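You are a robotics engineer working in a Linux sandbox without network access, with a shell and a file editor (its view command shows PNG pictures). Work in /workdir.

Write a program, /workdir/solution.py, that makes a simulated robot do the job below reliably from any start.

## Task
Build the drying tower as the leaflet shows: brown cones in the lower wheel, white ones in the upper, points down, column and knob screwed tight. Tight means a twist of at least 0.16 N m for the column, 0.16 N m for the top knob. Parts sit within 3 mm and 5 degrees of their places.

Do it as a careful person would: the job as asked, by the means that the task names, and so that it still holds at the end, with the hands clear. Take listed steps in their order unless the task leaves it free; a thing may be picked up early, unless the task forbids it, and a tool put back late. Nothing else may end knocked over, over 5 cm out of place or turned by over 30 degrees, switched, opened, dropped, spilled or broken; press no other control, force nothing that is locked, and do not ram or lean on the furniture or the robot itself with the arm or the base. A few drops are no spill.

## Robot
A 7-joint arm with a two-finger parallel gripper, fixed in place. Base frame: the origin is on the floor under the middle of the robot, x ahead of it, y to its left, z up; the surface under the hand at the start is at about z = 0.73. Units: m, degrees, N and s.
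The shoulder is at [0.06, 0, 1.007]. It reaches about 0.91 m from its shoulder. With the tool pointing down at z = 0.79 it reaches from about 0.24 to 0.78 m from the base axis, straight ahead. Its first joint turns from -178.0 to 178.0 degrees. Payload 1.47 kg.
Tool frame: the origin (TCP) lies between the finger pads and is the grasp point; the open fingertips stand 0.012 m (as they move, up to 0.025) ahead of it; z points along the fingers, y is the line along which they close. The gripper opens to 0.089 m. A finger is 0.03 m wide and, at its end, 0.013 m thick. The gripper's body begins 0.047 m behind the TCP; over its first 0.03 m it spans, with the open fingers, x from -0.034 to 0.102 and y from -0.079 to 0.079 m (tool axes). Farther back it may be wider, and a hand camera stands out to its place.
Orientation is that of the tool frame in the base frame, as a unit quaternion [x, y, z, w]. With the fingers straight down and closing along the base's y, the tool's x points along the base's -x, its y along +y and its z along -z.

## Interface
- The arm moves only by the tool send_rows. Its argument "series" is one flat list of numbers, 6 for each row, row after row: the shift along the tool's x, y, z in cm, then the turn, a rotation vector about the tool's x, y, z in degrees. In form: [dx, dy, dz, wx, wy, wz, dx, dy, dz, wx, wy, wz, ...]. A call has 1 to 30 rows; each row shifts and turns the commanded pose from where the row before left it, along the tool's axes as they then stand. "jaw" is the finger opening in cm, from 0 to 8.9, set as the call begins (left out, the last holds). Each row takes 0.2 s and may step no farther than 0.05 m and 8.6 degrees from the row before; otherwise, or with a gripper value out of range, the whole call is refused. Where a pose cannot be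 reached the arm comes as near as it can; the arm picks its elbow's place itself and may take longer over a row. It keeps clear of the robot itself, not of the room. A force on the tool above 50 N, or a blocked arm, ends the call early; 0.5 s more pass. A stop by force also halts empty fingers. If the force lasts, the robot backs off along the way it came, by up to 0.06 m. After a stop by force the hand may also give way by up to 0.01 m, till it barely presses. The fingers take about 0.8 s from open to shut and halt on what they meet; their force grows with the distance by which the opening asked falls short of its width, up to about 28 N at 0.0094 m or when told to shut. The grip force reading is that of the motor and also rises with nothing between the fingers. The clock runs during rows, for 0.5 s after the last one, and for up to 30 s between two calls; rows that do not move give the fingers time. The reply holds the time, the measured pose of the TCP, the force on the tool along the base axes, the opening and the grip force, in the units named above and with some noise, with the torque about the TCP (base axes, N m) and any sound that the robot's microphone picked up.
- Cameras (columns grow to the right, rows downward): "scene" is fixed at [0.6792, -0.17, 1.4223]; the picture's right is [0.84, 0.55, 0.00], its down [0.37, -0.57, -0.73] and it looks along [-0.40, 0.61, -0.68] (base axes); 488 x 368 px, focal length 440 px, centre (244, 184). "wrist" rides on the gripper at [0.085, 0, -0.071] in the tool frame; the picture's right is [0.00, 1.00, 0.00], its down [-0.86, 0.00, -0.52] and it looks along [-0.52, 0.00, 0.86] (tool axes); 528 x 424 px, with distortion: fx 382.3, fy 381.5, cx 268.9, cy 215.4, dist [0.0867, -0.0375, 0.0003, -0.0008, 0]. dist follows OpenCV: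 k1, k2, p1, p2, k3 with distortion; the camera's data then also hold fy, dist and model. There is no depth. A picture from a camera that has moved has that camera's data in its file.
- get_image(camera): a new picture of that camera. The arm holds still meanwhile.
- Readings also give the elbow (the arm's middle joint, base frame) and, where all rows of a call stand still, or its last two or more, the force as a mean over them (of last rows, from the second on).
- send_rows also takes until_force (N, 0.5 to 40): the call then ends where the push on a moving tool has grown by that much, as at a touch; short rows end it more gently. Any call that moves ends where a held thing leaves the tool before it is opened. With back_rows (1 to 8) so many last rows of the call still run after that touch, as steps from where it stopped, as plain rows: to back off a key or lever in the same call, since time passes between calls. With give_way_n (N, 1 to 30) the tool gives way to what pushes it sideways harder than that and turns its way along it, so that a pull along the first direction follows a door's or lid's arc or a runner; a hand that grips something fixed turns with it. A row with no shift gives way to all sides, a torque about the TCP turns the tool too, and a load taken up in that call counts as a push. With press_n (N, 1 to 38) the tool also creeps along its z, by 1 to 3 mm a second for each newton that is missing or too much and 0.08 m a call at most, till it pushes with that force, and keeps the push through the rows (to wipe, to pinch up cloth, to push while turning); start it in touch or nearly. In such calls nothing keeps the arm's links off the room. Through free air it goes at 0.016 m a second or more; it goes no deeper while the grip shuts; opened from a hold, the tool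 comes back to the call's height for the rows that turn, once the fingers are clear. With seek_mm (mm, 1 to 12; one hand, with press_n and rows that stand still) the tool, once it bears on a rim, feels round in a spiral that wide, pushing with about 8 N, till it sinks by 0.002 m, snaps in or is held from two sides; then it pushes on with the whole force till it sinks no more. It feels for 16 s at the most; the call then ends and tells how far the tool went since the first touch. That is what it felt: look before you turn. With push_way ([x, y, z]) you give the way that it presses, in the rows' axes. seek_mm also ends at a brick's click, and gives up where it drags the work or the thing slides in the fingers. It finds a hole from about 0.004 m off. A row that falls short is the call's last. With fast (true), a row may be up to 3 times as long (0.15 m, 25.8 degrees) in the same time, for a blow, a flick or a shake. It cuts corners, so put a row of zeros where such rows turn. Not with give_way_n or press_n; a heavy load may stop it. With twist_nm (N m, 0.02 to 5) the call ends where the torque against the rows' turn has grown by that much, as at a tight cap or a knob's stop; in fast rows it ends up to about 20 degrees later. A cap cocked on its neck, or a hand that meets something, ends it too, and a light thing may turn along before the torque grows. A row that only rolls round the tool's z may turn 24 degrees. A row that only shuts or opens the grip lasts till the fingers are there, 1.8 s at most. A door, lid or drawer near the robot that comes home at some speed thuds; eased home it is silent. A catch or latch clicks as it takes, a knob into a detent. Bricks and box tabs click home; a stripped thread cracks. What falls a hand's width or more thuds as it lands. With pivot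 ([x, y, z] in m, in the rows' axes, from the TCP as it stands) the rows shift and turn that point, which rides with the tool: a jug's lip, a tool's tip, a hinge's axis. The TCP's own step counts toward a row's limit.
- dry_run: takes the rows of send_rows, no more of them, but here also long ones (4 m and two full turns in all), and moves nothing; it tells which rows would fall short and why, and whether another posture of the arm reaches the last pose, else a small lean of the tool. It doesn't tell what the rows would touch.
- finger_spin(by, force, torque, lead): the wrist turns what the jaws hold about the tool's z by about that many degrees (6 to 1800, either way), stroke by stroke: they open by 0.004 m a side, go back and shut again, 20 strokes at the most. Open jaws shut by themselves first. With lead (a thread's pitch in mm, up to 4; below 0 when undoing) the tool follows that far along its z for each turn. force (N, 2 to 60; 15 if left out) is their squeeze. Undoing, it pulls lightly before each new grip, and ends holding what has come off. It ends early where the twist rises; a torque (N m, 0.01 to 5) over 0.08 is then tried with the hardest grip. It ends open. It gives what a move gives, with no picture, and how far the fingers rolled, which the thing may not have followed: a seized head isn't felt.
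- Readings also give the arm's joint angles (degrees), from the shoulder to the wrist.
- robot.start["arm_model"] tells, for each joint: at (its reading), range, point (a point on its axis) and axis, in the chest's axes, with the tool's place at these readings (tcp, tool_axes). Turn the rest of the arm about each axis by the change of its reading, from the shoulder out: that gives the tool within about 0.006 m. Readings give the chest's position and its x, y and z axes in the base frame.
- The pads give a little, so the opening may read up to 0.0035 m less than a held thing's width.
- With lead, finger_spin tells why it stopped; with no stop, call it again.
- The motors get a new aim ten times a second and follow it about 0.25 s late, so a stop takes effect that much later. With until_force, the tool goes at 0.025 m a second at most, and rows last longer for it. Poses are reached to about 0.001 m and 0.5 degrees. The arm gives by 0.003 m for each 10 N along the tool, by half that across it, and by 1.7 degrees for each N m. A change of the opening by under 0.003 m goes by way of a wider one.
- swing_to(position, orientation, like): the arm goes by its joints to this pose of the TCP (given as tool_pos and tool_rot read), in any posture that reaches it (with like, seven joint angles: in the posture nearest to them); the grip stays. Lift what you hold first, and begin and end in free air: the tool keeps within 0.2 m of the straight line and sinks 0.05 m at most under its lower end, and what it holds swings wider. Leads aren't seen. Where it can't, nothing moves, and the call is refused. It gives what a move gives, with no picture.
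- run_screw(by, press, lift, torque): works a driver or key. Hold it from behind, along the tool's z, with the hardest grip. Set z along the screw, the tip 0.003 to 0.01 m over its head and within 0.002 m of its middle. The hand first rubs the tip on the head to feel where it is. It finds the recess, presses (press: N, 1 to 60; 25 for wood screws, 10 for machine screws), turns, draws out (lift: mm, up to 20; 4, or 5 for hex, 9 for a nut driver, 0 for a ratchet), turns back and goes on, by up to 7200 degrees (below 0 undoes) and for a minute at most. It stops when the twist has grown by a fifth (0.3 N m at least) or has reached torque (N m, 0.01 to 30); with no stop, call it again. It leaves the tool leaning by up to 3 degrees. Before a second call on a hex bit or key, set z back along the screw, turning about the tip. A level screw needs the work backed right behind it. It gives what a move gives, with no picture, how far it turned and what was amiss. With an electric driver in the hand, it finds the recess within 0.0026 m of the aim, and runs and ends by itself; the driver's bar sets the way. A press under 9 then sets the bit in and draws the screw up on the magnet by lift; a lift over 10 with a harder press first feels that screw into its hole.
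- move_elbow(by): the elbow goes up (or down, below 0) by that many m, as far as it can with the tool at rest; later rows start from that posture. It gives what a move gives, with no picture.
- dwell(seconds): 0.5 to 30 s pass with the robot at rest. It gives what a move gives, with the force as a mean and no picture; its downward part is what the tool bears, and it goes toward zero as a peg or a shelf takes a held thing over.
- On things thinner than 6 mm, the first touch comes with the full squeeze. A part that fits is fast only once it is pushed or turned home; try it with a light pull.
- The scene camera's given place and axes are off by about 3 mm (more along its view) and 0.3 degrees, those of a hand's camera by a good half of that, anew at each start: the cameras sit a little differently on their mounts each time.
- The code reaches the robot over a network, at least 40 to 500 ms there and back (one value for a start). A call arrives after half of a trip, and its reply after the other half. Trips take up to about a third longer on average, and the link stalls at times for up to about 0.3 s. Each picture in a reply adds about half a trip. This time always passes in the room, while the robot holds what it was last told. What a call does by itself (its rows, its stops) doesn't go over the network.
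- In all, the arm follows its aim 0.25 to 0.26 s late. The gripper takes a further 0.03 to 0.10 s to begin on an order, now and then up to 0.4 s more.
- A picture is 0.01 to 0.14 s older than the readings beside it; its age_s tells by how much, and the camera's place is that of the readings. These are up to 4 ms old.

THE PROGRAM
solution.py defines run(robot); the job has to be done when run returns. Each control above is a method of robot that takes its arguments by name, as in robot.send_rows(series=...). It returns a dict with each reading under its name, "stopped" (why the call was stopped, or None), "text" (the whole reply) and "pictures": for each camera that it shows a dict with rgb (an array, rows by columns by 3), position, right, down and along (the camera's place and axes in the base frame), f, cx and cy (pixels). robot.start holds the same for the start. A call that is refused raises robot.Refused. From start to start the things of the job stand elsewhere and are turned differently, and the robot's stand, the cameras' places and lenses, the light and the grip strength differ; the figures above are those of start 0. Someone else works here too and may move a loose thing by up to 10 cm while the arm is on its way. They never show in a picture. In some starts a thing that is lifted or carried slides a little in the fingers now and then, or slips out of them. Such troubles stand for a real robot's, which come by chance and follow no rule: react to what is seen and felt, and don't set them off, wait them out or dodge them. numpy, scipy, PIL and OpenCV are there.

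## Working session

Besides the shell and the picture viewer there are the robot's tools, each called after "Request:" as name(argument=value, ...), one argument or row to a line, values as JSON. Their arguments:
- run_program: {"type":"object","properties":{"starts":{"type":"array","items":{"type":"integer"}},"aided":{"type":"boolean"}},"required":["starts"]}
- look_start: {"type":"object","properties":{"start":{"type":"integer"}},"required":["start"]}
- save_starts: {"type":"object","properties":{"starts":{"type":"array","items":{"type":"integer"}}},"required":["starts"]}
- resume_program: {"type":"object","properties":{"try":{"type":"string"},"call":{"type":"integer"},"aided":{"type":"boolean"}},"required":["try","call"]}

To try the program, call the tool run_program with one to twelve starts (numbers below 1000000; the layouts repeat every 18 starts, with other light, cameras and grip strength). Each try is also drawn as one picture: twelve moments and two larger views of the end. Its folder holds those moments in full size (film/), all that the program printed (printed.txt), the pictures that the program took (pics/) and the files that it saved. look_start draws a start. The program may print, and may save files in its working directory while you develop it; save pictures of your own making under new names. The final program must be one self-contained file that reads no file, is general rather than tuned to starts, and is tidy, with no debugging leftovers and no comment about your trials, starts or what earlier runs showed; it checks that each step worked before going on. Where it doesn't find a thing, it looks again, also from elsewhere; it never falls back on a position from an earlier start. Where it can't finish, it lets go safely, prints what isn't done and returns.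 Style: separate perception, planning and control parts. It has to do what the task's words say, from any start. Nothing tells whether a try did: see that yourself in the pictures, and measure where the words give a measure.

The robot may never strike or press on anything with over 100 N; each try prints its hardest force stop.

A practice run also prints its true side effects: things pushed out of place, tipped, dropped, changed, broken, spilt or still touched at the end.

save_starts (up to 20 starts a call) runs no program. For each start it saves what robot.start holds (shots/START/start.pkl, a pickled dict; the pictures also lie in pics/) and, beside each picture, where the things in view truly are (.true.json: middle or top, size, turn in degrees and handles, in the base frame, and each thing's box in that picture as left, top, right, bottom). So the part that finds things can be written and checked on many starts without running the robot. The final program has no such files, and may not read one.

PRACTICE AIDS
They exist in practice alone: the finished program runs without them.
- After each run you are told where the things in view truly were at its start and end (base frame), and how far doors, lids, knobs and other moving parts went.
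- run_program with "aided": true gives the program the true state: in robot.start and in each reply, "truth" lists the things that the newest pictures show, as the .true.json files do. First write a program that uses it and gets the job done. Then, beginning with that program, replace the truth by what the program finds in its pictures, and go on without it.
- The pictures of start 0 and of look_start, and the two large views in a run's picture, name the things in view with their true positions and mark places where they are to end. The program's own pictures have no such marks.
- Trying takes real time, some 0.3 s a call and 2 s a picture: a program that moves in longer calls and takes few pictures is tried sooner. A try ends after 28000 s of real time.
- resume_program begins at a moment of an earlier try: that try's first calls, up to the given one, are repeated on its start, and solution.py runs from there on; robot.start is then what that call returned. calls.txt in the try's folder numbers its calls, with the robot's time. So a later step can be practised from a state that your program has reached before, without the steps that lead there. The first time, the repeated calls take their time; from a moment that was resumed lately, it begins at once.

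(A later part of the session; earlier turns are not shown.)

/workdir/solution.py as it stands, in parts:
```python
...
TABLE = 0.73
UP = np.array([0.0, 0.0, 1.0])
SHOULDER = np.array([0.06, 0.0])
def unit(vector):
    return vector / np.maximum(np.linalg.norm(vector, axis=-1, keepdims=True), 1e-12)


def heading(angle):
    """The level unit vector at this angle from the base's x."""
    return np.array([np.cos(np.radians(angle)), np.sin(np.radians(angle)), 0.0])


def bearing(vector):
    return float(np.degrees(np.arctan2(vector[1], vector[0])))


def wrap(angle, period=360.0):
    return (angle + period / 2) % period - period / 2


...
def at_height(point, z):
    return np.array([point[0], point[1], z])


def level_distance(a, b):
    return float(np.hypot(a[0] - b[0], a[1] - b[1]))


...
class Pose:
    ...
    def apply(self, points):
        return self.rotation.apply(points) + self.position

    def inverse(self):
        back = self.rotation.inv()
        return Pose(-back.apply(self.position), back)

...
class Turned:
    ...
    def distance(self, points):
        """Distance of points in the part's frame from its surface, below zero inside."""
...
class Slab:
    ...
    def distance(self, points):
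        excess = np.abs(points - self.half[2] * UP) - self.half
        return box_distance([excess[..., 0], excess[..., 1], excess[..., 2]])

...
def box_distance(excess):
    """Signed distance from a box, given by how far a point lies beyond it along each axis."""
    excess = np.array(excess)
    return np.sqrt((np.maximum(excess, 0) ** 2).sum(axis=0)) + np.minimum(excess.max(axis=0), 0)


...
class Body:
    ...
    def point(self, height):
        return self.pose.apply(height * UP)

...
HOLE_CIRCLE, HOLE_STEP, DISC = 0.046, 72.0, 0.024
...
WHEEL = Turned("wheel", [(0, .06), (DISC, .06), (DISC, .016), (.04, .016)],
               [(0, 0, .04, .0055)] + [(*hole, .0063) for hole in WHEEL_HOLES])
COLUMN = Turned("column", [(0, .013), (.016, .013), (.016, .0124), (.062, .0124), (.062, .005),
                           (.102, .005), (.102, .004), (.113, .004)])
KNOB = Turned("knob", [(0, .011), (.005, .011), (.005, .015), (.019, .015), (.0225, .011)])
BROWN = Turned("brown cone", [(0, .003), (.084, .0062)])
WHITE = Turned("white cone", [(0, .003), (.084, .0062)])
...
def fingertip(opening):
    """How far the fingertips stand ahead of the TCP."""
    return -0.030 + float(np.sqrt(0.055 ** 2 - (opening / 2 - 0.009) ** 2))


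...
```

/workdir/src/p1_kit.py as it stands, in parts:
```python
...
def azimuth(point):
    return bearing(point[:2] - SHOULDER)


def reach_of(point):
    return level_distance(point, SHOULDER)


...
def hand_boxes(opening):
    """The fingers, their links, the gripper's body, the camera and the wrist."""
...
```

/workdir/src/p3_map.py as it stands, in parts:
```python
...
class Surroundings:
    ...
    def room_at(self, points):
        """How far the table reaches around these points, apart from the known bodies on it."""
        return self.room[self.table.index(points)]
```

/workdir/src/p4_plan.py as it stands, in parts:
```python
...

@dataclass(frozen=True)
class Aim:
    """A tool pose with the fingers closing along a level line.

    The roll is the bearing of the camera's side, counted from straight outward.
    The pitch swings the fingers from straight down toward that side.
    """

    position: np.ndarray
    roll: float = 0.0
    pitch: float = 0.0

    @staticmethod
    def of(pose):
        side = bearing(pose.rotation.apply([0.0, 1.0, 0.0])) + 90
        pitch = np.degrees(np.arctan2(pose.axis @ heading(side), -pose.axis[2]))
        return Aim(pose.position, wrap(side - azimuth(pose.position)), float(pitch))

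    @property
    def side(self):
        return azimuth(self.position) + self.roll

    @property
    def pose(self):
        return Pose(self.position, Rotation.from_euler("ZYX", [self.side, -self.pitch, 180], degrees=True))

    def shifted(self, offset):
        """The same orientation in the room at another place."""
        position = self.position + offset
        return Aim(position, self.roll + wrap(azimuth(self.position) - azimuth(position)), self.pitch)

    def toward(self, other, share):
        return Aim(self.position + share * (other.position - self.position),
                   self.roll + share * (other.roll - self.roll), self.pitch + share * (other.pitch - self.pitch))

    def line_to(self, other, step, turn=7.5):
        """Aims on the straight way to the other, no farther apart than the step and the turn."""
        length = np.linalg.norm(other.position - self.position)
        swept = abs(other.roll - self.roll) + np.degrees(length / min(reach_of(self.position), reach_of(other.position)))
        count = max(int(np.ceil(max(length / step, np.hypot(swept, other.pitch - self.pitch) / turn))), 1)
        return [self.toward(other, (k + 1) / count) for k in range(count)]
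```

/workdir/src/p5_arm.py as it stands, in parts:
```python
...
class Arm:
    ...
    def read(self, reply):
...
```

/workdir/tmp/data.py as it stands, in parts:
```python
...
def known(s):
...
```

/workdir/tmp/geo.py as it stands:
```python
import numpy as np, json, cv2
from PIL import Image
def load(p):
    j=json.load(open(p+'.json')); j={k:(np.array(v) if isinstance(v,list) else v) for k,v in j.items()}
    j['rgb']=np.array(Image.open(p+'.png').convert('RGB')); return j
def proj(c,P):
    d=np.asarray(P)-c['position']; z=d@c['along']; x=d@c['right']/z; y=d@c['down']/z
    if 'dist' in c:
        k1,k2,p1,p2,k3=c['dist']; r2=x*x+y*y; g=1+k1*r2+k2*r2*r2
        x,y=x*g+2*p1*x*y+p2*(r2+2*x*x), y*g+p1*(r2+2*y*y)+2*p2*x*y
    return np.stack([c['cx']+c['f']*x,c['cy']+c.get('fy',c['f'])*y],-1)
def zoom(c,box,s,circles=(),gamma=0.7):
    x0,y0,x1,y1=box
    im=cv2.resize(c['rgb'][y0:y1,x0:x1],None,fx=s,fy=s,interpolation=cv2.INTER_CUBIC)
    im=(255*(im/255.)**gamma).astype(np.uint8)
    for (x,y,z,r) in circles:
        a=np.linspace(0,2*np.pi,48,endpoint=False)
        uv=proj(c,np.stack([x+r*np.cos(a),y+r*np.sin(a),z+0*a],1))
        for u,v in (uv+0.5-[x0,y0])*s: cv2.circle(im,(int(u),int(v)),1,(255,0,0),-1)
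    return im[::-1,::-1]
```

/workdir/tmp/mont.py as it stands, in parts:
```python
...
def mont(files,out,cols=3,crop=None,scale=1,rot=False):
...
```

```bash
cd /workdir && ls runs runs/013_start18 runs/012_start1 runs/012_start1/pics | head -150; ls shots | head -30; cat start0/pics/000_scene.true.json 2>/dev/null | head -50; ls start0/pics; cat tmp/mont.py; cat tmp/data.py
```

```text
runs:
002_start1
003_start0
004_start0
005_start0
006_start0
007_start0
008_start0
009_start0
010_start0
011_start0
012_start1
012_start10
012_start11
012_start12
012_start2
012_start3
012_start4
012_start5
012_start6
012_start7
012_start8
012_start9
013_start18
013_start19
013_start21
013_start23
013_start25
013_start27
013_start28
013_start31
013_start32
013_start33
013_start34
013_start35

runs/012_start1:
calls.txt
film
film.png
pics
printed.txt
solution.py

runs/012_start1/pics:
000_scene.json
000_scene.png
000_wrist.json
000_wrist.png
004_wrist.json
004_wrist.png
005_scene.json
005_scene.png
007_wrist.json
007_wrist.png
009_wrist.json
009_wrist.png
012_wrist.json
012_wrist.png
013_scene.json
013_scene.png
016_wrist.json
016_wrist.png
023_wrist.json
023_wrist.png
032_wrist.json
032_wrist.png
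036_wrist.json
036_wrist.png
043_wrist.json
043_wrist.png
054_wrist.json
054_wrist.png
060_wrist.json
060_wrist.png
071_wrist.json
071_wrist.png
079_wrist.json
079_wrist.png
080_scene.json
080_scene.png
086_wrist.json
086_wrist.png
092_wrist.json
092_wrist.png
101_wrist.json
101_wrist.png
107_wrist.json
107_wrist.png
117_wrist.json
117_wrist.png
123_wrist.json
123_wrist.png
132_wrist.json
132_wrist.png
138_wrist.json
138_wrist.png
147_wrist.json
147_wrist.png
153_wrist.json
153_wrist.png
162_wrist.json
162_wrist.png
168_wrist.json
168_wrist.png
177_wrist.json
177_wrist.png
182_wrist.json
182_wrist.png

runs/013_start18:
calls.txt
film
film.png
log.json
pics
printed.txt
solution.py
0
1
10
11
12
13
14
15
16
17
2
3
4
5
6
7
8
9
000_scene.json
000_scene.png
000_wrist.json
000_wrist.png
import sys,glob
from PIL import Image,ImageDraw
def mont(files,out,cols=3,crop=None,scale=1,rot=False):
    ims=[]
    for x in files:
        im=Image.open(x).convert('RGB')
        if crop: im=im.crop(crop)
        if rot: im=im.rotate(180)
        im=im.resize((int(im.width*scale),int(im.height*scale)),Image.LANCZOS)
        ImageDraw.Draw(im).text((3,3),x.split('/')[-1],fill=(255,255,0))
        ims.append(im)
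    w=max(i.width for i in ims);h=max(i.height for i in ims)
    W=Image.new('RGB',(w*cols,h*((len(ims)+cols-1)//cols)))
    for i,im in enumerate(ims): W.paste(im,((i%cols)*w,(i//cols)*h))
    W.save(out)
import sys,glob,re,ast,json,numpy as np
sys.path.insert(0,'/workdir/tmp')
from geo import load,proj
def known(s):
    K={}
    for l in open(f'/workdir/runs/012_start{s}/printed.txt'):
        if l.startswith('KNOWN'):
            n,r=l[6:].split(' [',1); K[n]=ast.literal_eval('['+r)
    for f in glob.glob(f'/workdir/shots/{s}/pics/*.true.json'):
        j=json.load(open(f)); T=j if isinstance(j,list) else j.get('things',j.get('truth'))
        for t in T:
            L=K.setdefault(t['name'],[])
            if all(np.hypot(t['centre'][0]-c[0],t['centre'][1]-c[1])>.01 for c,_ in L): L.append((t['centre'],t['yaw']))
    return K
def wrist(s): return [f[:-4] for f in sorted(glob.glob(f'/workdir/runs/012_start{s}/pics/*_wrist.png'))]
```

View /workdir/start0/pics/000_scene.png

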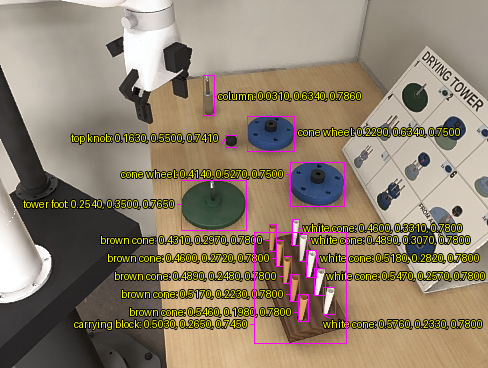

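```bash
cd /workdir && cat runs/011_start0/solution.py; cat runs/011_start0/printed.txt | cut -c1-400 | head -60; cat runs/012_start1/solution.py | tail -60
```

```text
import numpy as np
from scipy.spatial.transform import Rotation as Rot
np.set_printoptions(suppress=True,linewidth=200)
def ori(yaw,tilt=0):
    return Rot.from_euler('z',yaw,degrees=True)*Rot.from_euler('y',-tilt,degrees=True)*Rot.from_quat([0,1,0,0])
def radial(p): return np.degrees(np.arctan2(p[1],p[0]-.06))
STD=('time_s','tool_pos','tool_rot','force','moment','opening','grip_force','joint angles','elbow','chest position','chest axes',"joints allow a turn about the tool's z of")
class Arm:
    def __init__(s,robot):
        s.robot=robot; s.cp=np.array(robot.start['tool_pos']); s.cR=Rot.from_quat(robot.start['tool_rot']); s.truth=None; s.note(robot.start,'start')
    def note(s,r,tag):
        if 'tool_pos' in r:
            s.r=r; s.p=np.array(r['tool_pos']); s.R=Rot.from_quat(r['tool_rot'])
            extra=[l for l in r['text'].split('\n') if l.split(':')[0] not in STD]
            print(f"[{tag}] t={r['time_s']} p={r['tool_pos']} e={((s.p-s.cp)*1e3).round(1)} {np.degrees((s.R*s.cR.inv()).as_rotvec()).round(1)} F={r['force']} M={r['moment']} o={r['opening']} g={r['grip_force']} J7={r['joint angles'][6]} {extra}")
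        if r.get('truth'): s.truth=r['truth']
        return r
    def rows(s,rows,tag='rows',**k):
        r=s.robot.send_rows(series=[float(x) for r in rows for x in r],**k)
        for q in rows:
            s.cp=s.cp+s.cR.apply(np.array(q[:3])/100); s.cR=s.cR*Rot.from_rotvec(np.radians(q[3:]))
        s.note(r,tag)
        if r['stopped'] or 'press_n' in k: s.cp=s.p.copy()
        return r
    def move(s,p,R=None,step=.03,turn=8,tag='move',ease=4,rest=0,**k):
        R=R or s.cR; p=np.array(p,float)
        w=(s.cR.inv()*R).as_rotvec(); d=p-s.cp; L=np.linalg.norm(d)
        n=int(max(1,np.ceil(L/step),np.ceil(np.degrees(np.linalg.norm(w))/turn)))
        f=np.r_[np.ones(n),0.4**np.arange(1,ease+1)]; f/=f.sum(); c=np.r_[0,np.cumsum(f)]
        rows=[list((s.cR*Rot.from_rotvec(w*c[i])).inv().apply(d)*f[i]*100)+list(np.degrees(w)*f[i]) for i in range(len(f))]
        rows+=[[0]*6]*rest
        while rows:
            r=s.rows(rows[:30],tag,**k); rows=rows[30:]
            if r['stopped']: break
        return r
    def jaw(s,w,n=1):
        return s.rows([[0]*6]*n,'jaw',jaw=w*100)
    def swing(s,p,phi=180,tilt=0):
        a=radial(p); R=ori(a+phi,tilt); s.cp=np.array(p,float); s.cR=R
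        return s.note(s.robot.swing_to(position=[float(x) for x in p],orientation=[float(x) for x in R.as_quat()],like=[float(a),10.,0.,100.,0.,80.,float(180-phi)]),'swing')
    def dwell(s,t=.5): return s.note(s.robot.dwell(seconds=t),'dwell')
    def pic(s,*names,cam='wrist'):
        r=s.robot.get_image(camera=cam); s.note(r,'pic')
        for n in names:
            for t in find(s.truth or [],n): print('   T',n,t['centre'],t['yaw'],t['tilt'],t['foot_top_z'],{k:v for k,v in t.items() if k not in('name','centre','yaw','tilt','foot_top_z','size','box')})
        return r
def find(truth,name):
    return [t for t in truth if t['name']==name]
def run(robot):
    a=Arm(robot)
    foot=np.array([.2543,.3503]); w=np.array([.229,.634]); kn=np.array([.163,.55])
    a.move([*a.cp[:2],1.0],jaw=5)
    a.swing([*w,.95])
    a.move([*w,.7815])
    a.jaw(0)
    a.move([*w,.97])
    R=ori(radial(w)+180+14)
    a.move([*foot,.97],R)
    a.move([*foot,.903+.0515+.004],R,rest=2)
    a.pic('cone wheel')
    a.move([*foot,.895],R,step=.005,until_force=4,ease=0)
    a.pic('cone wheel')
    a.jaw(.05)
    a.move([*foot,.98])
    a.pic('cone wheel')
    a.swing([*kn,.98])
    a.move([*kn,.7615],jaw=4.8)
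    a.pic('top knob')
    a.jaw(0,3)
    a.pic('top knob')
    a.move([*kn,.96],rest=2)
    a.pic('top knob')
    a.move([*foot,.96],ori(radial(foot)+180))
    a.move([*foot,.903+.0315+.004],rest=2)
    a.pic('top knob')
    a.move([*foot,.92],step=.002,until_force=3,ease=0)
    a.pic('top knob')
    a.rows([[0]*6]*8,'press',press_n=5)
    a.pic('top knob')
    for i in range(4):
        r=a.note(robot.finger_spin(by=1800,force=15,torque=0.26,lead=1.25),'spin')
        print({k:v for k,v in r.items() if k not in STD and k not in('text','truth')})
        a.pic('top knob','column','tower foot','cone wheel')
        if r['stopped']: break
    a.cp=a.p; a.cR=a.R
    a.move([*foot,1.0],jaw=5)
    a.pic('top knob'); a.pic(cam='scene')
[start] t=291.7 p=[0.2469, 0.3072, 0.9615] e=[0. 0. 0.] [0. 0. 0.] F=[-0.5, 0.1, -0.1] M=[-0.02, -0.01, 0.0] o=0.0221 g=0.1 J7=147.0 ['taken']
[move] t=293.6 p=[0.2461, 0.3073, 0.9989] e=[-0.8  0.1 -1.1] [0. 0. 0.] F=[-0.3, 0.5, -0.2] M=[-0.02, 0.01, -0.05] o=0.0499 g=0.1 J7=146.7 []
[swing] t=297.2 p=[0.2297, 0.6339, 0.9497] e=[ 0.7 -0.1 -0.3] [0.1 0.1 0.2] F=[-0.1, -0.2, 0.1] M=[0.01, 0.02, 0.01] o=0.0499 g=0.0 J7=-0.3 []
[move] t=299.8 p=[0.2284, 0.6336, 0.7814] e=[-0.6 -0.4 -0.1] [0.1 0.2 0.1] F=[-0.1, 0.4, -0.9] M=[0.01, -0.02, -0.02] o=0.0499 g=0.0 J7=0.4 []
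[jaw] t=301.0 p=[0.2284, 0.6337, 0.7816] e=[-0.6 -0.3  0.1] [0.1 0.1 0.1] F=[-1.1, -0.3, 0.3] M=[-0.03, -0.05, 0.0] o=0.0302 g=27.9 J7=0.5 ['mean force: [0.14, -0.09, 0.06]']
[move] t=303.8 p=[0.2304, 0.6344, 0.9691] e=[ 1.4  0.4 -0.9] [0.1 0.2 0.1] F=[0.0, 0.0, -2.3] M=[0.01, 0.01, 0.01] o=0.0302 g=28.2 J7=-0.2 []
[move] t=307.2 p=[0.2536, 0.3503, 0.9701] e=[-0.7  0.   0.1] [-0.  -0.  -0.3] F=[-0.9, -0.9, -2.8] M=[-0.03, 0.0, -0.03] o=0.0302 g=28.2 J7=-27.3 []
[move] t=309.1 p=[0.2536, 0.3507, 0.9591] e=[-0.7  0.4  0.6] [-0.  -0.  -0.3] F=[0.1, 0.1, -2.4] M=[0.01, 0.0, 0.03] o=0.0302 g=27.7 J7=-27.3 ['mean force: [0.21, -0.14, -2.71]']
   T cone wheel [0.254, 0.35, 0.77] -28.0 0 [0.75, 0.79] {}
   T cone wheel [0.254, 0.351, 0.927] -29.0 0 [0.907, 0.947] {}
[move] t=312.5 p=[0.2543, 0.3507, 0.9042] e=[0.  0.4 9.2] [-0.  -0.  -0.3] F=[0.0, 0.2, -2.5] M=[0.03, 0.0, 0.02] o=0.0302 g=27.7 J7=-27.6 ["stopped in row 13: the force on the tool changed by as much as was asked; the commanded pose now lies on the row's line, as far along as the tool got"]
   T cone wheel [0.254, 0.35, 0.77] -28.0 0 [0.75, 0.79] {}
   T cone wheel [0.254, 0.351, 0.872] -29.0 0 [0.852, 0.892] {}
[jaw] t=313.8 p=[0.2543, 0.3508, 0.9043] e=[0.  0.1 0.1] [-0.  -0.  -0.3] F=[-1.0, 0.3, 0.1] M=[0.03, 0.0, -0.04] o=0.0499 g=0.0 J7=-27.6 ['mean force: [-0.14, 0.25, -0.67]']
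[move] t=315.8 p=[0.2542, 0.3501, 0.9793] e=[-0.1 -0.2 -0.7] [-0.  -0.  -0.3] F=[0.2, -0.9, -0.1] M=[0.01, -0.01, -0.02] o=0.0499 g=0.1 J7=-27.7 []
   T cone wheel [0.254, 0.35, 0.77] -28.0 0 [0.75, 0.79] {}
   T cone wheel [0.254, 0.351, 0.872] -29.0 0 [0.852, 0.892] {}
[swing] t=318.1 p=[0.1634, 0.5494, 0.9799] e=[ 0.4 -0.6 -0.1] [0.1 0.1 0.2] F=[-0.6, 0.5, 0.9] M=[0.03, 0.01, 0.02] o=0.0499 g=0.1 J7=0.3 []
[move] t=321.9 p=[0.1629, 0.55, 0.763] e=[-0.1  0.   1.5] [0.2 0.1 0.3] F=[0.4, 1.4, 0.1] M=[-0.02, 0.05, 0.03] o=0.0486 g=0.1 J7=0.9 []
   T top knob [0.163, 0.55, 0.741] -73.0 0 [0.73, 0.753] {}
[jaw] t=323.6 p=[0.163, 0.55, 0.7629] e=[0.  0.  1.4] [0.2 0.1 0.1] F=[-0.1, 0.0, -0.4] M=[0.01, -0.06, 0.02] o=0.0299 g=28.1 J7=1.1 ['mean force: [0.07, -0.12, 0.03]']
   T top knob [0.163, 0.55, 0.742] -73.0 0 [0.73, 0.753] {}
[move] t=326.9 p=[0.1629, 0.549, 0.9593] e=[-0.1 -1.  -0.7] [0.2 0.1 0.1] F=[-0.1, 0.5, -0.4] M=[0.0, 0.04, 0.03] o=0.0299 g=28.3 J7=0.8 ['mean force: [-0.12, -0.07, -0.09]']
   T top knob [0.163, 0.549, 0.938] -73.0 0 [0.926, 0.949] {}
[move] t=330.0 p=[0.2536, 0.3506, 0.9593] e=[-0.7  0.3 -0.7] [-0.3 -0.   0.1] F=[-0.4, 0.3, 0.2] M=[0.03, 0.01, -0.03] o=0.0299 g=28.1 J7=1.4 []
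[move] t=332.0 p=[0.2535, 0.3493, 0.9386] e=[-0.8 -1.   0.1] [-0.3 -0.   0.1] F=[0.0, -0.7, -1.2] M=[0.0, 0.03, -0.01] o=0.0299 g=28.4 J7=1.3 ['mean force: [0.07, -0.06, -0.17]']
   T top knob [0.253, 0.349, 0.917] -91.0 0 [0.906, 0.929] {}
[move] t=333.6 p=[0.2539, 0.3502, 0.9327] e=[-0.4 -0.1 12.7] [-0.1 -0.1  0.1] F=[1.4, 1.1, 0.2] M=[0.03, 0.04, 0.01] o=0.0299 g=27.9 J7=1.1 ["stopped in row 4: the force on the tool changed by as much as was asked; the commanded pose now lies on the row's line, as far along as the tool got"]
   T top knob [0.254, 0.35, 0.911] -91.0 0 [0.9, 0.923] {}
[press] t=335.9 p=[0.2538, 0.3502, 0.9327] e=[-0.1  0.   0. ] [-0.1 -0.1  0.2] F=[1.0, -0.2, 5.2] M=[0.0, 0.03, 0.0] o=0.0299 g=27.6 J7=1.2 ['mean force: [1.04, -0.14, 4.57]']
   T top knob [0.254, 0.35, 0.911] -91.0 0 [0.9, 0.923] {}
[spin] t=398.8 p=[0.2543, 0.3503, 0.93] e=[ 0.5  0.1 -2.7] [  -0.7    0.5 -160.4] F=[-0.6, 0.6, 0.5] M=[-0.02, -0.03, 0.01] o=0.045 g=0.0 J7=152.2 ['mean force: [0.04, -0.04, -0.45]', 'fingers rolled: 1060.0', 'strokes: 7']
{'stopped': None, 'mean force': [0.04, -0.04, -0.45], 'fingers rolled': 1060.0, 'strokes': 7, 'pictures': {}}
   T top knob [0.254, 0.35, 0.908] -72.0 0 [0.896, 0.919] {}
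   T column [0.254, 0.35, 0.847] -54.0 0 [0.79, 0.903] {}
   T tower foot [0.254, 0.35, 0.765] -80.0 0 [0.73, 0.801] {}
   T cone wheel [0.254, 0.35, 0.77] -28.0 0 [0.75, 0.79] {}
   T cone wheel [0.254, 0.351, 0.872] -29.0 0 [0.852, 0.892] {}
[spin] t=461.6 p=[0.2541, 0.3499, 0.9278] e=[ 0.3 -0.3 -4.9] [  0.6  -0.7 179.1] F=[-0.6, 0.2, 0.0] M=[-0.03, 0.0, -0.02] o=0.045 g=0.0 J7=169.5 ['mean force: [-0.09, -0.01, 0.16]', 'fingers rolled: 920.0', 'strokes: 6']
{'stopped': None, 'mean force': [-0.09, -0.01, 0.16], 'fingers rolled': 920.0, 'strokes': 6, 'pictures': {}}
   T top knob [0.254, 0.35, 0.905] 88.0 0 [0.893, 0.916] {}
   T column [0.254, 0.35, 0.847] -54.0 0 [0.79, 0.903] {}
   T tower foot [0.254, 0.35, 0.765] -80.0 0 [0.73, 0.801] {}
   T cone wheel [0.254, 0.35, 0.77] -28.0 0 [0.75, 0.79] {}
   T cone wheel [0.254, 0.351, 0.872] -29.0 0 [0.852, 0.892] {}
[spin] t=486.3 p=[0.2544, 0.3494, 0.9278] e=[ 0.6 -0.8 -4.9] [  -0.2    0.7 -120.3] F=[0.2, -0.9, 0.0] M=[0.01, -0.01, 0.0] o=0.045 g=0.1 J7=111.2 ['mean force: [-0.07, 0.05, -0.03]', 'fingers rolled: 134.0', 'strokes: 3', 'stopped: the twist at the wrist rose to the torque asked for']
{'stopped': 'the twist at the wrist rose to the torque asked for', 'mean force': [-0.07, 0.05, -0.03], 'fingers rolled': 134.0, 'strokes': 3, 'pictures': {}}
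   T top knob [0.254, 0.35, 0.904] -92.0 0 [0.892, 0.915] {}
   T column [0.254, 0.35, 0.847] -59.0 0 [0.79, 0.903] {}
   T tower foot [0.254, 0.35, 0.765] -80.0 0 [0.73, 0.801] {}
   T cone wheel [0.254, 0.35, 0.77] -28.0 0 [0.75, 0.79] {}
   T cone wheel [0.254, 0.351, 0.872] -34.0 0 [0.852, 0.892] {}
[move] t=488.4 p=[0.255, 0.3495, 0.9996] e=[ 0.7 -0.8 -0.4] [0. 0. 0.] F=[-0.1, -0.2, 0.6] M=[0.0, 0.04, -0.01] o=0.05 g=0.1 J7=109.7 []
   T top knob [0.254, 0.35, 0.904] -92.0 0 [0.892, 0.915] {}
        return s.note(s.robot.swing_to(position=[float(x) for x in p],orientation=[float(x) for x in R.as_quat()],like=[float(a),10.,0.,100.,0.,80.,float(180-phi)]),'swing')
    def dwell(s,t=.5): return s.note(s.robot.dwell(seconds=t),'dwell')
    def pic(s,*names,cam='wrist'):
        r=s.robot.get_image(camera=cam); s.note(r,'pic')
        for n in names:
            for t in find(s.truth or [],n): print('   T',n,t['centre'],t['yaw'],t['tilt'],t['foot_top_z'],{k:v for k,v in t.items() if k not in('name','centre','yaw','tilt','foot_top_z','size','box')})
        return r
def find(truth,name):
    return [t for t in truth if t['name']==name]
CAM=np.array([.085,0,-.071]); AL=np.array([-.516,0,.8566])
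def run(robot):
    a=Arm(robot)
    K={}
    def upd():
        for t in a.truth or []:
            L=K.setdefault(t['name'],[])
            d=[np.hypot(*(np.array(t['centre'][:2])-x['centre'][:2])) for x in L]
            if L and min(d)<.015: continue
            L.append(t)
    upd()
    a.move([*a.cp[:2],1.1])
    for ang in (0,33,66,99):
        a.swing([.06+.5*np.cos(np.radians(ang)),.5*np.sin(np.radians(ang)),1.12],180,-31)
        a.pic(); upd()
        if ang in(0,99): a.pic(cam='scene'); upd()
    for n,L in K.items():
        if 'cone' not in n or 'wheel' in n: print('KNOWN',n,[(t['centre'],t['yaw']) for t in L])
    foot=np.array(K['tower foot'][0]['centre'][:2])
    def near(q,name):
        T=find(a.truth,name)
        if not T: return None
        return min(T,key=lambda t:np.linalg.norm(np.array(t['centre'])-q))
    def rel(name,tag):
        t=near(a.p-[0,0,.03],name)
        print('   REL',tag,name,None if t is None else (a.R.inv().apply(np.array(t['centre'])-a.p)*1000).round(0),t and (t['tilt'],t['centre']),'o',a.r['opening'],'t',a.r['time_s'])
    jobs=[('cone wheel',t,.7815,0,5) for t in K['cone wheel']]+[('column',K['column'][0],.802,0,4.5)]+[('brown cone',t,.828,.008,2.6) for t in K['brown cone'][:5]]+[('top knob',K['top knob'][0],.7615,0,4.8)]+[('white cone',t,.828,.008,2.6) for t in K['white cone'][:3]]
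    for name,t,z,jw,op in jobs:
        q=np.array(t['centre'][:2]); r=np.hypot(q[0]-.06,q[1])
        if r>.69:
            u=(q-[.06,0])/r
            a.swing([*(q-u*.06),.92],180,-28); a.pic(); continue
        a.swing([*q,.95]); a.move([*q,z+.085],jaw=op)
        a.pic()
        t2=near(np.array(t['centre']),name)
        if t2 is None: print('GONE',name); a.move([*q,.95]); continue
        q2=np.array(t2['centre'][:2])
        if np.linalg.norm(q2-q)>.003: print('MOVED',name,q,q2,a.r['time_s']); a.move([*q,.95]); continue
        a.move([*q,z]); rel(name,'down')
        a.jaw(jw); rel(name,'shut')
        w=a.r['opening']
        ok=True
        for tag,p in (('up',[*q,.95]),('over',[*foot,.95]),('wait',None),('back',[*q,.95]),('down',[*q,z+.001])):
            if p is None: a.pic()
            elif tag=='down': a.move([*q,z+.03]); a.move(p,step=.005,until_force=4,ease=0)
            else: a.move(p,ori(radial(p)+180))
            rel(name,tag)
            if a.r['opening']<w-.002 or (a.r['stopped'] and tag!='down'):
                print('LOST',name,tag,a.r['text'].split('\n')[11:]); a.dwell(2); a.pic(name); a.pic(name,cam='scene'); ok=False; break
        a.jaw(op/100)
        a.move([*a.cp[:2],.95])
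```

```bash
cd /workdir && cat > tmp/lay.py <<'E'
exec(open('/workdir/tmp/t1.py').read())
for s in range(18):
    try: K=known(s) if 1<=s<=12 else None
    except Exception as e: K=None
    if K is None:
        K={}
        for f in glob.glob(f'/workdir/shots/{s}/pics/*.true.json'):
            j=json.load(open(f)); T=j if isinstance(j,list) else j.get('things',j.get('truth'))
            for t in T:
                L=K.setdefault(t['name'],[])
                if all(np.hypot(t['centre'][0]-c[0],t['centre'][1]-c[1])>.01 for c,_ in L): L.append((t['centre'],t['yaw']))
    out=f'{s:2d} '
    for n in ('tower foot','cone wheel','column','top knob','carrying block'):
        out+=f'| {n[-5:]} '+' '.join('%.2f@%.0f'%(reach_of(c),azimuth(np.array(c))) for c,_ in K.get(n,[]))
    r=[reach_of(c) for n in('brown cone','white cone') for c,_ in K.get(n,[])]
    print(out,'| cones %d %.2f-%.2f'%(len(r),min(r),max(r)), [k for k in K if k not in('tower foot','cone wheel','column','top knob','carrying block','brown cone','white cone')])
E
python tmp/lay.py
```

```text
 0 |  foot 0.40@61| wheel 0.63@56 0.66@75| olumn 0.63@93|  knob 0.56@79| block 0.52@31 | cones 10 0.48-0.57 []
 1 |  foot 0.54@48| wheel 0.48@75 0.75@77| olumn 0.66@70|  knob 0.37@43| block 0.59@26 | cones 10 0.52-0.66 []
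 2 |  foot 0.56@60| wheel 0.54@88 0.67@78| olumn 0.74@93|  knob 0.71@59| block 0.53@36 | cones 10 0.50-0.56 ['catch tray']
 3 |  foot 0.41@79| wheel 0.58@99 0.77@78| olumn 0.64@87|  knob 0.61@77| block 0.50@42 | cones 10 0.47-0.55 ['catch tray', 'leaflet']
 4 |  foot 0.60@51| wheel 0.60@80 0.71@66| olumn 0.74@83|  knob 0.57@68| block 0.62@28 | cones 10 0.55-0.69 []
 5 |  foot 0.59@68| wheel 0.50@90 0.70@85| olumn 0.67@105|  knob 0.74@98| block 0.48@43 | cones 10 0.43-0.54 ['catch tray']
 6 |  foot 0.48@48| wheel 0.50@78 0.82@73| olumn 0.59@87|  knob 0.64@54| block 0.64@26 | cones 10 0.61-0.68 []
 7 |  foot 0.34@65| wheel 0.58@88 0.69@79| olumn 0.66@103|  knob 0.43@83| block 0.55@48 | cones 10 0.51-0.60 ['catch tray', 'blue bearing block', 'leaflet']
 8 |  foot 0.53@52| wheel 0.39@77 0.67@73| olumn 0.51@88|  knob 0.62@90| block 0.59@29 | cones 10 0.55-0.64 ['leaflet']
 9 |  foot 0.39@29| wheel 0.45@54 0.60@45| olumn 0.61@62|  knob 0.44@11| block 0.45@-9 | cones 10 0.43-0.48 ['leaflet']
10 |  foot 0.58@28| wheel 0.40@43 0.70@41| olumn 0.60@61|  knob 0.46@1| block  | cones 10 0.42-0.50 ['leaflet']
11 |  foot 0.48@54| wheel 0.57@77 0.81@79| olumn 0.65@73|  knob 0.71@61| block 0.61@29 | cones 10 0.59-0.64 []
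12 |  foot 0.53@66| wheel 0.54@90 0.68@78| olumn 0.60@100|  knob 0.33@67| block 0.48@35 | cones 10 0.44-0.53 []
13 |  foot 0.48@50| wheel 0.42@77 0.62@74| olumn 0.55@94|  knob 0.36@61| block 0.46@22 | cones 10 0.39-0.52 []
14 |  foot 0.53@58| wheel 0.57@80 0.74@65| olumn 0.78@76|  knob 0.42@62| block 0.59@36 | cones 10 0.56-0.62 []
15 |  foot 0.40@54| wheel 0.48@74 0.71@70| olumn 0.72@86|  knob 0.67@59| block 0.57@44 | cones 10 0.55-0.61 []
16 |  foot 0.28@5| wheel 0.44@37 0.60@32| olumn 0.49@56|  knob 0.53@-4| block  | cones 10 0.41-0.50 []
17 |  foot 0.57@54| wheel 0.59@76 0.78@74| olumn 0.66@92|  knob 0.69@58| block 0.51@29 | cones 10 0.46-0.56 []
```

```bash
cd /workdir && grep -h "KNOWN" runs/012_start7/printed.txt runs/012_start5/printed.txt runs/012_start2/printed.txt| cut -c1-200; python - <<'E'
import sys,glob,json
sys.path.insert(0,'tmp')
from mont import mont
mont(['runs/012_start7/pics/012_wrist.png','runs/012_start7/pics/009_wrist.png','runs/012_start7/pics/000_scene.png','runs/012_start5/pics/012_wrist.png','runs/012_start5/pics/009_wrist.png','runs/012_start5/pics/000_scene.png'],'tmp/m.png',3)
E
ls runs/012_start7/pics | head -20
```

```text
KNOWN tower foot [([0.203, 0.311, 0.765], -74.0)]
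KNOWN cone wheel [([0.079, 0.577, 0.75], -126.0), ([0.186, 0.679, 0.75], -133.0)]
KNOWN column [([-0.086, 0.641, 0.786], -67.0)]
KNOWN top knob [([0.115, 0.43, 0.741], 38.0)]
KNOWN catch tray [([0.739, -0.117, 0.745], -45.0)]
KNOWN blue bearing block [([0.795, -0.018, 0.74], -45.0)]
KNOWN carrying block [([0.427, 0.41, 0.745], -22.0)]
KNOWN leaflet [([0.467, 0.725, 0.863], -38.0)]
KNOWN tower foot [([0.284, 0.549, 0.765], -69.0)]
KNOWN cone wheel [([0.063, 0.5, 0.75], 110.0), ([0.117, 0.7, 0.75], 29.0)]
KNOWN column [([-0.118, 0.651, 0.786], -61.0)]
KNOWN top knob [([-0.047, 0.728, 0.741], 102.0)]
KNOWN carrying block [([0.415, 0.327, 0.745], -16.0)]
KNOWN catch tray [([0.704, -0.081, 0.745], -45.0)]
KNOWN tower foot [([0.338, 0.488, 0.765], -110.0)]
KNOWN cone wheel [([0.08, 0.537, 0.75], -38.0), ([0.202, 0.658, 0.75], -136.0)]
KNOWN top knob [([0.42, 0.607, 0.741], 95.0)]
KNOWN carrying block [([0.488, 0.307, 0.745], -59.0)]
KNOWN catch tray [([0.774, -0.081, 0.745], -45.0)]
KNOWN column [([0.015, 0.742, 0.786], -34.0)]
000_scene.json
000_scene.png
000_wrist.json
000_wrist.png
003_wrist.json
003_wrist.png
004_scene.json
004_scene.png
006_wrist.json
006_wrist.png
008_wrist.json
008_wrist.png
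011_wrist.json
011_wrist.png
012_scene.json
012_scene.png
015_wrist.json
015_wrist.png
022_wrist.json
022_wrist.pngTraceback (most recent call last):
  File "<stdin>", line 4, in <module>
  File "/workdir/tmp/mont.py", line 6, in mont
    im=Image.open(x).convert('RGB')
       ~~~~~~~~~~^^^
    fp = builtins.open(filename, "rb")
FileNotFoundError: [Errno 2] No such file or directory: 'runs/012_start7/pics/012_wrist.png'
```

```bash
cd /workdir && python - <<'E'
import sys,glob,json
sys.path.insert(0,'tmp')
from mont import mont
f=lambda s:sorted(glob.glob(f'runs/012_start{s}/pics/*_wrist.png'))
mont([f(7)[1],f(7)[2],f(7)[3],f(5)[1],f(5)[2],f(5)[3]],'tmp/m.png',3)
E
```

```text
(no output)
```

View /workdir/tmp/m.png

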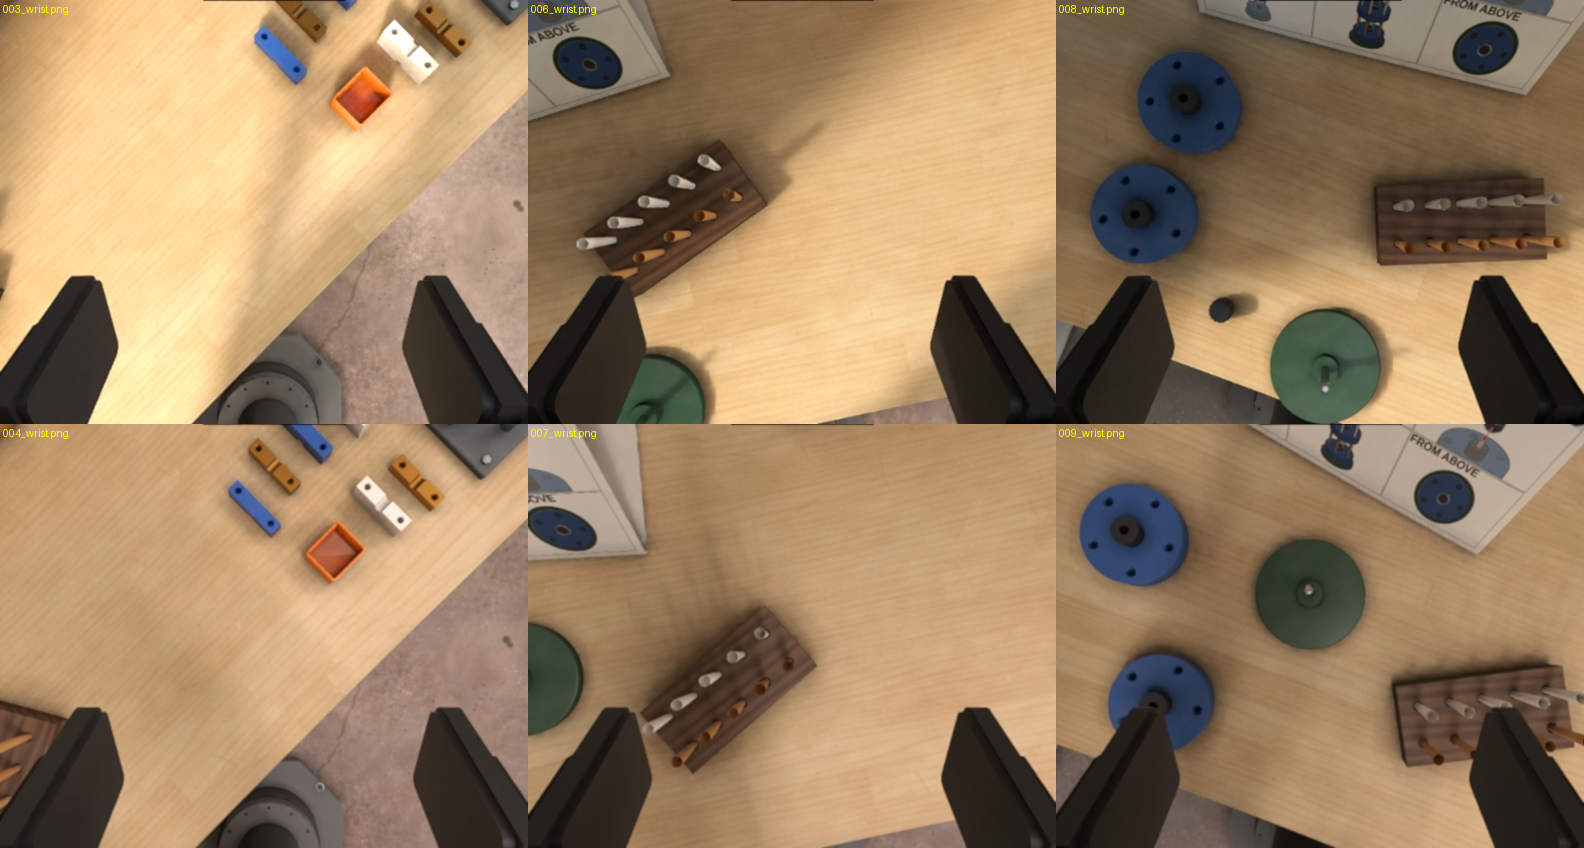

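```bash
cd /workdir && python - <<'E'
import re
p=open('src/p4_plan.py').read()
p=p.replace('''    @property
    def side(self):''','''    @staticmethod
    def facing(side, pitch, point, place):
        """The aim with the camera toward this bearing that puts a point of the tool frame on a place."""
        position = place - Aim(place, side - azimuth(place), pitch).pose.rotation.apply(point)
        return Aim(position, wrap(side - azimuth(position)), pitch)

    @property
    def side(self):''')
p=p.replace('''    def toward(self, other, share):''','''    def backed(self, distance):
        return self.shifted(-distance * self.pose.axis)

    def raised(self, height):
        return self.shifted(height * UP)

    @property
    def wrist(self):
        """Where the arm's wrist is, counted from the shoulder."""
        axis = self.pose.axis
        flange = self.position - 0.247 * axis - at_height(SHOULDER, SHOULDER_HEIGHT)
        return flange - 0.076 * unit(flange - (flange @ axis) * axis)

    @property
    def reachable(self):
        return (np.linalg.norm(self.wrist) <= ARM_LENGTH and np.hypot(*self.wrist[:2]) > 0.13
                and reach_of(self.position) > 0.2 and abs(self.roll) <= 160)

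    def pulled_in(self):
        """The aim, moved level toward the shoulder as far as the arm's length demands."""
        aim = self
        for _ in range(4):
            excess = np.linalg.norm(aim.wrist) - ARM_LENGTH
            if excess > 0:
                aim = aim.shifted(-1.1 * excess * unit(at_height(aim.wrist, 0.0)))
        return aim

    def toward(self, other, share):''')
p=p.replace('''@dataclass(frozen=True)
class Aim:''','''SHOULDER_HEIGHT, ARM_LENGTH = 1.007, 0.637


@dataclass(frozen=True)
class Aim:''')
p+='''

@dataclass(frozen=True)
class Handle:
    """How a part is held, and from how far it is looked at before."""

    heights: tuple      # places on its axis where it may be gripped, the best first
    depth: float        # how far the fingertips reach past that place when it stands
    width: float
    wide: float         # opening on the way in and out
    shut: float         # opening that is asked for to hold it
    standoff: float


HANDLES = {WHEEL: Handle((0.034,), 0.007, 0.032, 0.05, 0.0, 0.12),
           COLUMN: Handle((0.055, 0.04), 0.008, 0.024, 0.045, 0.0, 0.12),
           KNOB: Handle((0.013,), 0.006, 0.0295, 0.048, 0.0, 0.12),
           BROWN: Handle((0.073, 0.06, 0.047), 0.008, 0.0115, 0.024, 0.008, 0.09),
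           WHITE: Handle((0.073, 0.06, 0.047), 0.008, 0.0115, 0.024, 0.008, 0.09)}


@dataclass(frozen=True)
class Seat:
    """A place for a part. The part meets it this much higher and slides down from there."""

    pose: Pose
    entry: float = 0.0
    keyed: bool = False     # whether a wheel's holes have to point as the pose says


def sides(pose, step=15):
    """Bearings of the camera's side that keep the pose's axis between the fingers, with its lean that way."""
    if pose.lean < 4:
        return [(azimuth(pose.position) + roll, 0.0) for roll in range(-150, 151, step)]
    return [(bearing(pose.axis), pose.lean), (bearing(pose.axis) + 180, -pose.lean)]


def grasps(body):
    """The ways to take a body, each with the cost of its pitch and its place on the body."""
    handle = HANDLES[body.shape]
    standing = body.pose.lean < 35
    depth = handle.depth if standing else handle.width / 2 - 0.0018
    for rank, height in enumerate(handle.heights[:1] if body.pose.lean < 4 else handle.heights):
        for side, lean in sides(body.pose):
            for pitch in ([slant - lean for slant in (0, 10, 20, 30)] if standing else range(-30, 61, 15)):
                sine, cosine = np.sin(np.radians(pitch)), np.cos(np.radians(pitch))
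                pad = [-0.0135 * sine, 0.0, fingertip(handle.width) - (depth - 0.0015 * abs(sine)) / cosine]
                yield abs(pitch) / 15 + rank / 2, Aim.facing(side, pitch, pad, body.point(height))


def placing(held, pose, side, lean=0.0):
    """The aim, with the camera toward this side, that brings a held body to a pose's place and lean."""
    slant = np.degrees(np.arctan2(held.pose.axis[0], -held.pose.axis[2]))
    return Aim.facing(side, wrap(slant - lean), held.position, pose.position)


def placings(held, seat):
    """The ways to bring a held body to a seat."""
    if not seat.keyed:
        return [placing(held, seat.pose, side, lean) for side, lean in sides(seat.pose, 10)]
    first = seat.pose.yaw - (placing(held, seat.pose, 0.0).pose * held.pose).yaw
    return [placing(held, seat.pose, first + k * HOLE_STEP) for k in range(5)]


class Planner:
    """Chooses grasps, placings and ways that keep the hand clear of what is on the table."""

    MARGIN = 0.015

    def __init__(self, bodies, surroundings):
        self.bodies, self.surroundings = bodies, surroundings
        self.solid = np.vstack([np.empty((0, 3)), *(body.pose.apply(body.shape.skin) for body in bodies)])

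    def without(self, body):
        return Planner([other for other in self.bodies if other is not body], self.surroundings)

    @staticmethod
    def gaps(points, aim, opening, held):
        """Distance of the points from each piece of the hand, from the forearm and from the held body."""
        pose, boxes = aim.pose, np.array(hand_boxes(opening))
        points = points[(points[:, 2] > pose.position[2] - 0.15)
                        & (np.abs(points[:, :2] - pose.position[:2]).max(axis=1) < 0.35)]
        points = np.vstack([points, pose.position - UP])
        local = (points - pose.position) @ pose.rotation.as_matrix()
        beyond = np.maximum(boxes[:, :, :1] - local.T, local.T - boxes[:, :, 1:])
        gaps = list(box_distance(beyond.swapaxes(0, 1)).min(axis=1))
        wrist, points = aim.wrist, points - at_height(SHOULDER, SHOULDER_HEIGHT)
        along = np.clip(points @ wrist / (wrist @ wrist), 0, 1)
        gaps.append(np.linalg.norm(points - np.outer(along, wrist), axis=1).min() - 0.055)
        return np.array(gaps + ([held.distance(local).min()] if held else []))

    def crowding(self, aim, opening, held=None, least=0.0007):
        """A cost that grows as the hand nears things; infinite where it would touch a known one."""
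        corners = aim.pose.apply([c for box in hand_boxes(opening) for c in itertools.product(*box)])
        gaps = np.append(self.gaps(self.solid, aim, opening, held), corners[:, 2].min() - TABLE)
        if gaps.min() < least:
            return np.inf
        doubtful = self.gaps(self.surroundings.tall, aim, opening, held)
        return np.exp(-gaps / 0.005).sum() + 2 * np.exp(-max(doubtful.min(), 0) / self.MARGIN)

    @staticmethod
    def twist(aim, roll):
        """The cost of a wrist that is rolled far, or far from where it was."""
        return abs(aim.roll) * (0.002 + abs(aim.pitch) / 4000) + abs(aim.roll - roll) * 0.001

    def best_placing(self, held, seats, roll, bound=np.inf):
        """The cheapest placing of a held body on any of the seats: cost, aim and seat."""
        handle, best = HANDLES[held.shape], (bound, None, None)
        options = [(self.twist(aim, roll) + abs(aim.pitch) / 30, aim, seat)
                   for seat in seats for aim in placings(held, seat) if abs(aim.pitch) < 62]
        for cost, aim, seat in sorted(options, key=lambda option: option[0]):
            over = aim.raised(seat.entry + self.MARGIN)
            if cost < best[0] and aim.reachable and over.reachable:
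                cost += self.crowding(aim, handle.wide) + self.crowding(over, handle.width) / 2
                if cost < best[0]:
                    best = (cost, aim, seat)
        return best

    def best_grasp(self, body, seats, roll, straight=False):
        """The cheapest grasp from which the body can go to one of the seats, or None.

        A straight grasp has the body's axis along the tool's, as screwing needs it.
        """
        handle, rest = HANDLES[body.shape], self.without(body)
        best, onward = (np.inf, None), {}
        options = [(cost + self.twist(aim, roll), aim) for cost, aim in grasps(body)]
        for cost, aim in sorted(options, key=lambda option: option[0]):
            held = Body(body.shape, aim.pose.inverse() * body.pose)
            if cost >= best[0] or (straight and held.pose.lean < 177):
                continue
            if aim.reachable and aim.raised(0.03).reachable:
                cost += self.crowding(aim, handle.wide) + self.crowding(aim.backed(0.05), handle.wide) / 2
                if cost < best[0]:
                    hold = tuple(np.round(np.append(held.position * 300, held.pose.axis * 10)))
                    if hold not in onward:
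                        cheapest, placed, _ = rest.best_placing(held, seats, aim.roll)
                        onward[hold] = cheapest if placed else np.inf
                    if cost + onward[hold] < best[0]:
                        best = (cost + onward[hold], aim)
        return best[1]

    def route(self, start, goal, opening, held=None):
        """The lowest clear way: up, across and down. It bends toward the robot where that helps."""
        best = (np.inf, None)
        lowest = max(start.position[2], goal.position[2])
        for height, inward in itertools.product(np.arange(lowest, max(lowest, 1.08) + 0.01, 0.02), (0.0, 0.07)):
            cost = 4 * (height - lowest + inward)
            if cost >= best[0]:
                continue
            ends = [aim.raised(height - aim.position[2]) for aim in (start, goal)]
            middle = ends[0].toward(ends[1], 0.5)
            middle = middle.shifted(-min(inward, max(reach_of(middle.position) - 0.4, 0)) * heading(azimuth(middle.position)))
            across = [a.pulled_in() for a in [ends[0], *ends[0].line_to(middle, 0.015), *middle.line_to(ends[1], 0.015)]]
            costs = []
            for aim in across:
                costs.append(self.crowding(aim, opening, held, least=0.008))
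                if cost + costs[-1] >= best[0]:
                    break
            else:
                way = [a.pulled_in() for a in start.line_to(ends[0], 0.02)] + across[1:]
                best = (cost + max(costs), way + [a.pulled_in() for a in ends[1].line_to(goal, 0.02)])
        return best[1]

    def free_spots(self, radius, near, count=6):
        """Bare places well within reach that have this much room around them, the nearest first."""
        spots = np.array([at_height(SHOULDER, TABLE) + reach * heading(azimuth(near) + turn)
                          for reach in np.arange(0.34, 0.65, 0.03) for turn in range(-90, 91, 4)])
        room = self.surroundings.room_at(spots)
        for body in self.bodies:
            room = np.minimum(room, body.distance(spots + 0.008 * UP))
        merit = np.minimum(room - radius, 0.04) * 6 - np.linalg.norm(spots - near, axis=1)
        chosen = []
        for k in np.argsort(-merit):
            if room[k] > radius and all(level_distance(spots[k], spot) > 0.05 for spot in chosen):
                chosen.append(spots[k])
        return chosen[:count]
'''
open('src/p4_plan.py','w').write(p)
E
grep -h "dry" runs/*/calls.txt | head -3; grep -l dry_run runs/*/solution.py; grep -h -i "short" runs/00*/printed.txt | cut -c1-400 | head -5
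```

```text
(no output)
```

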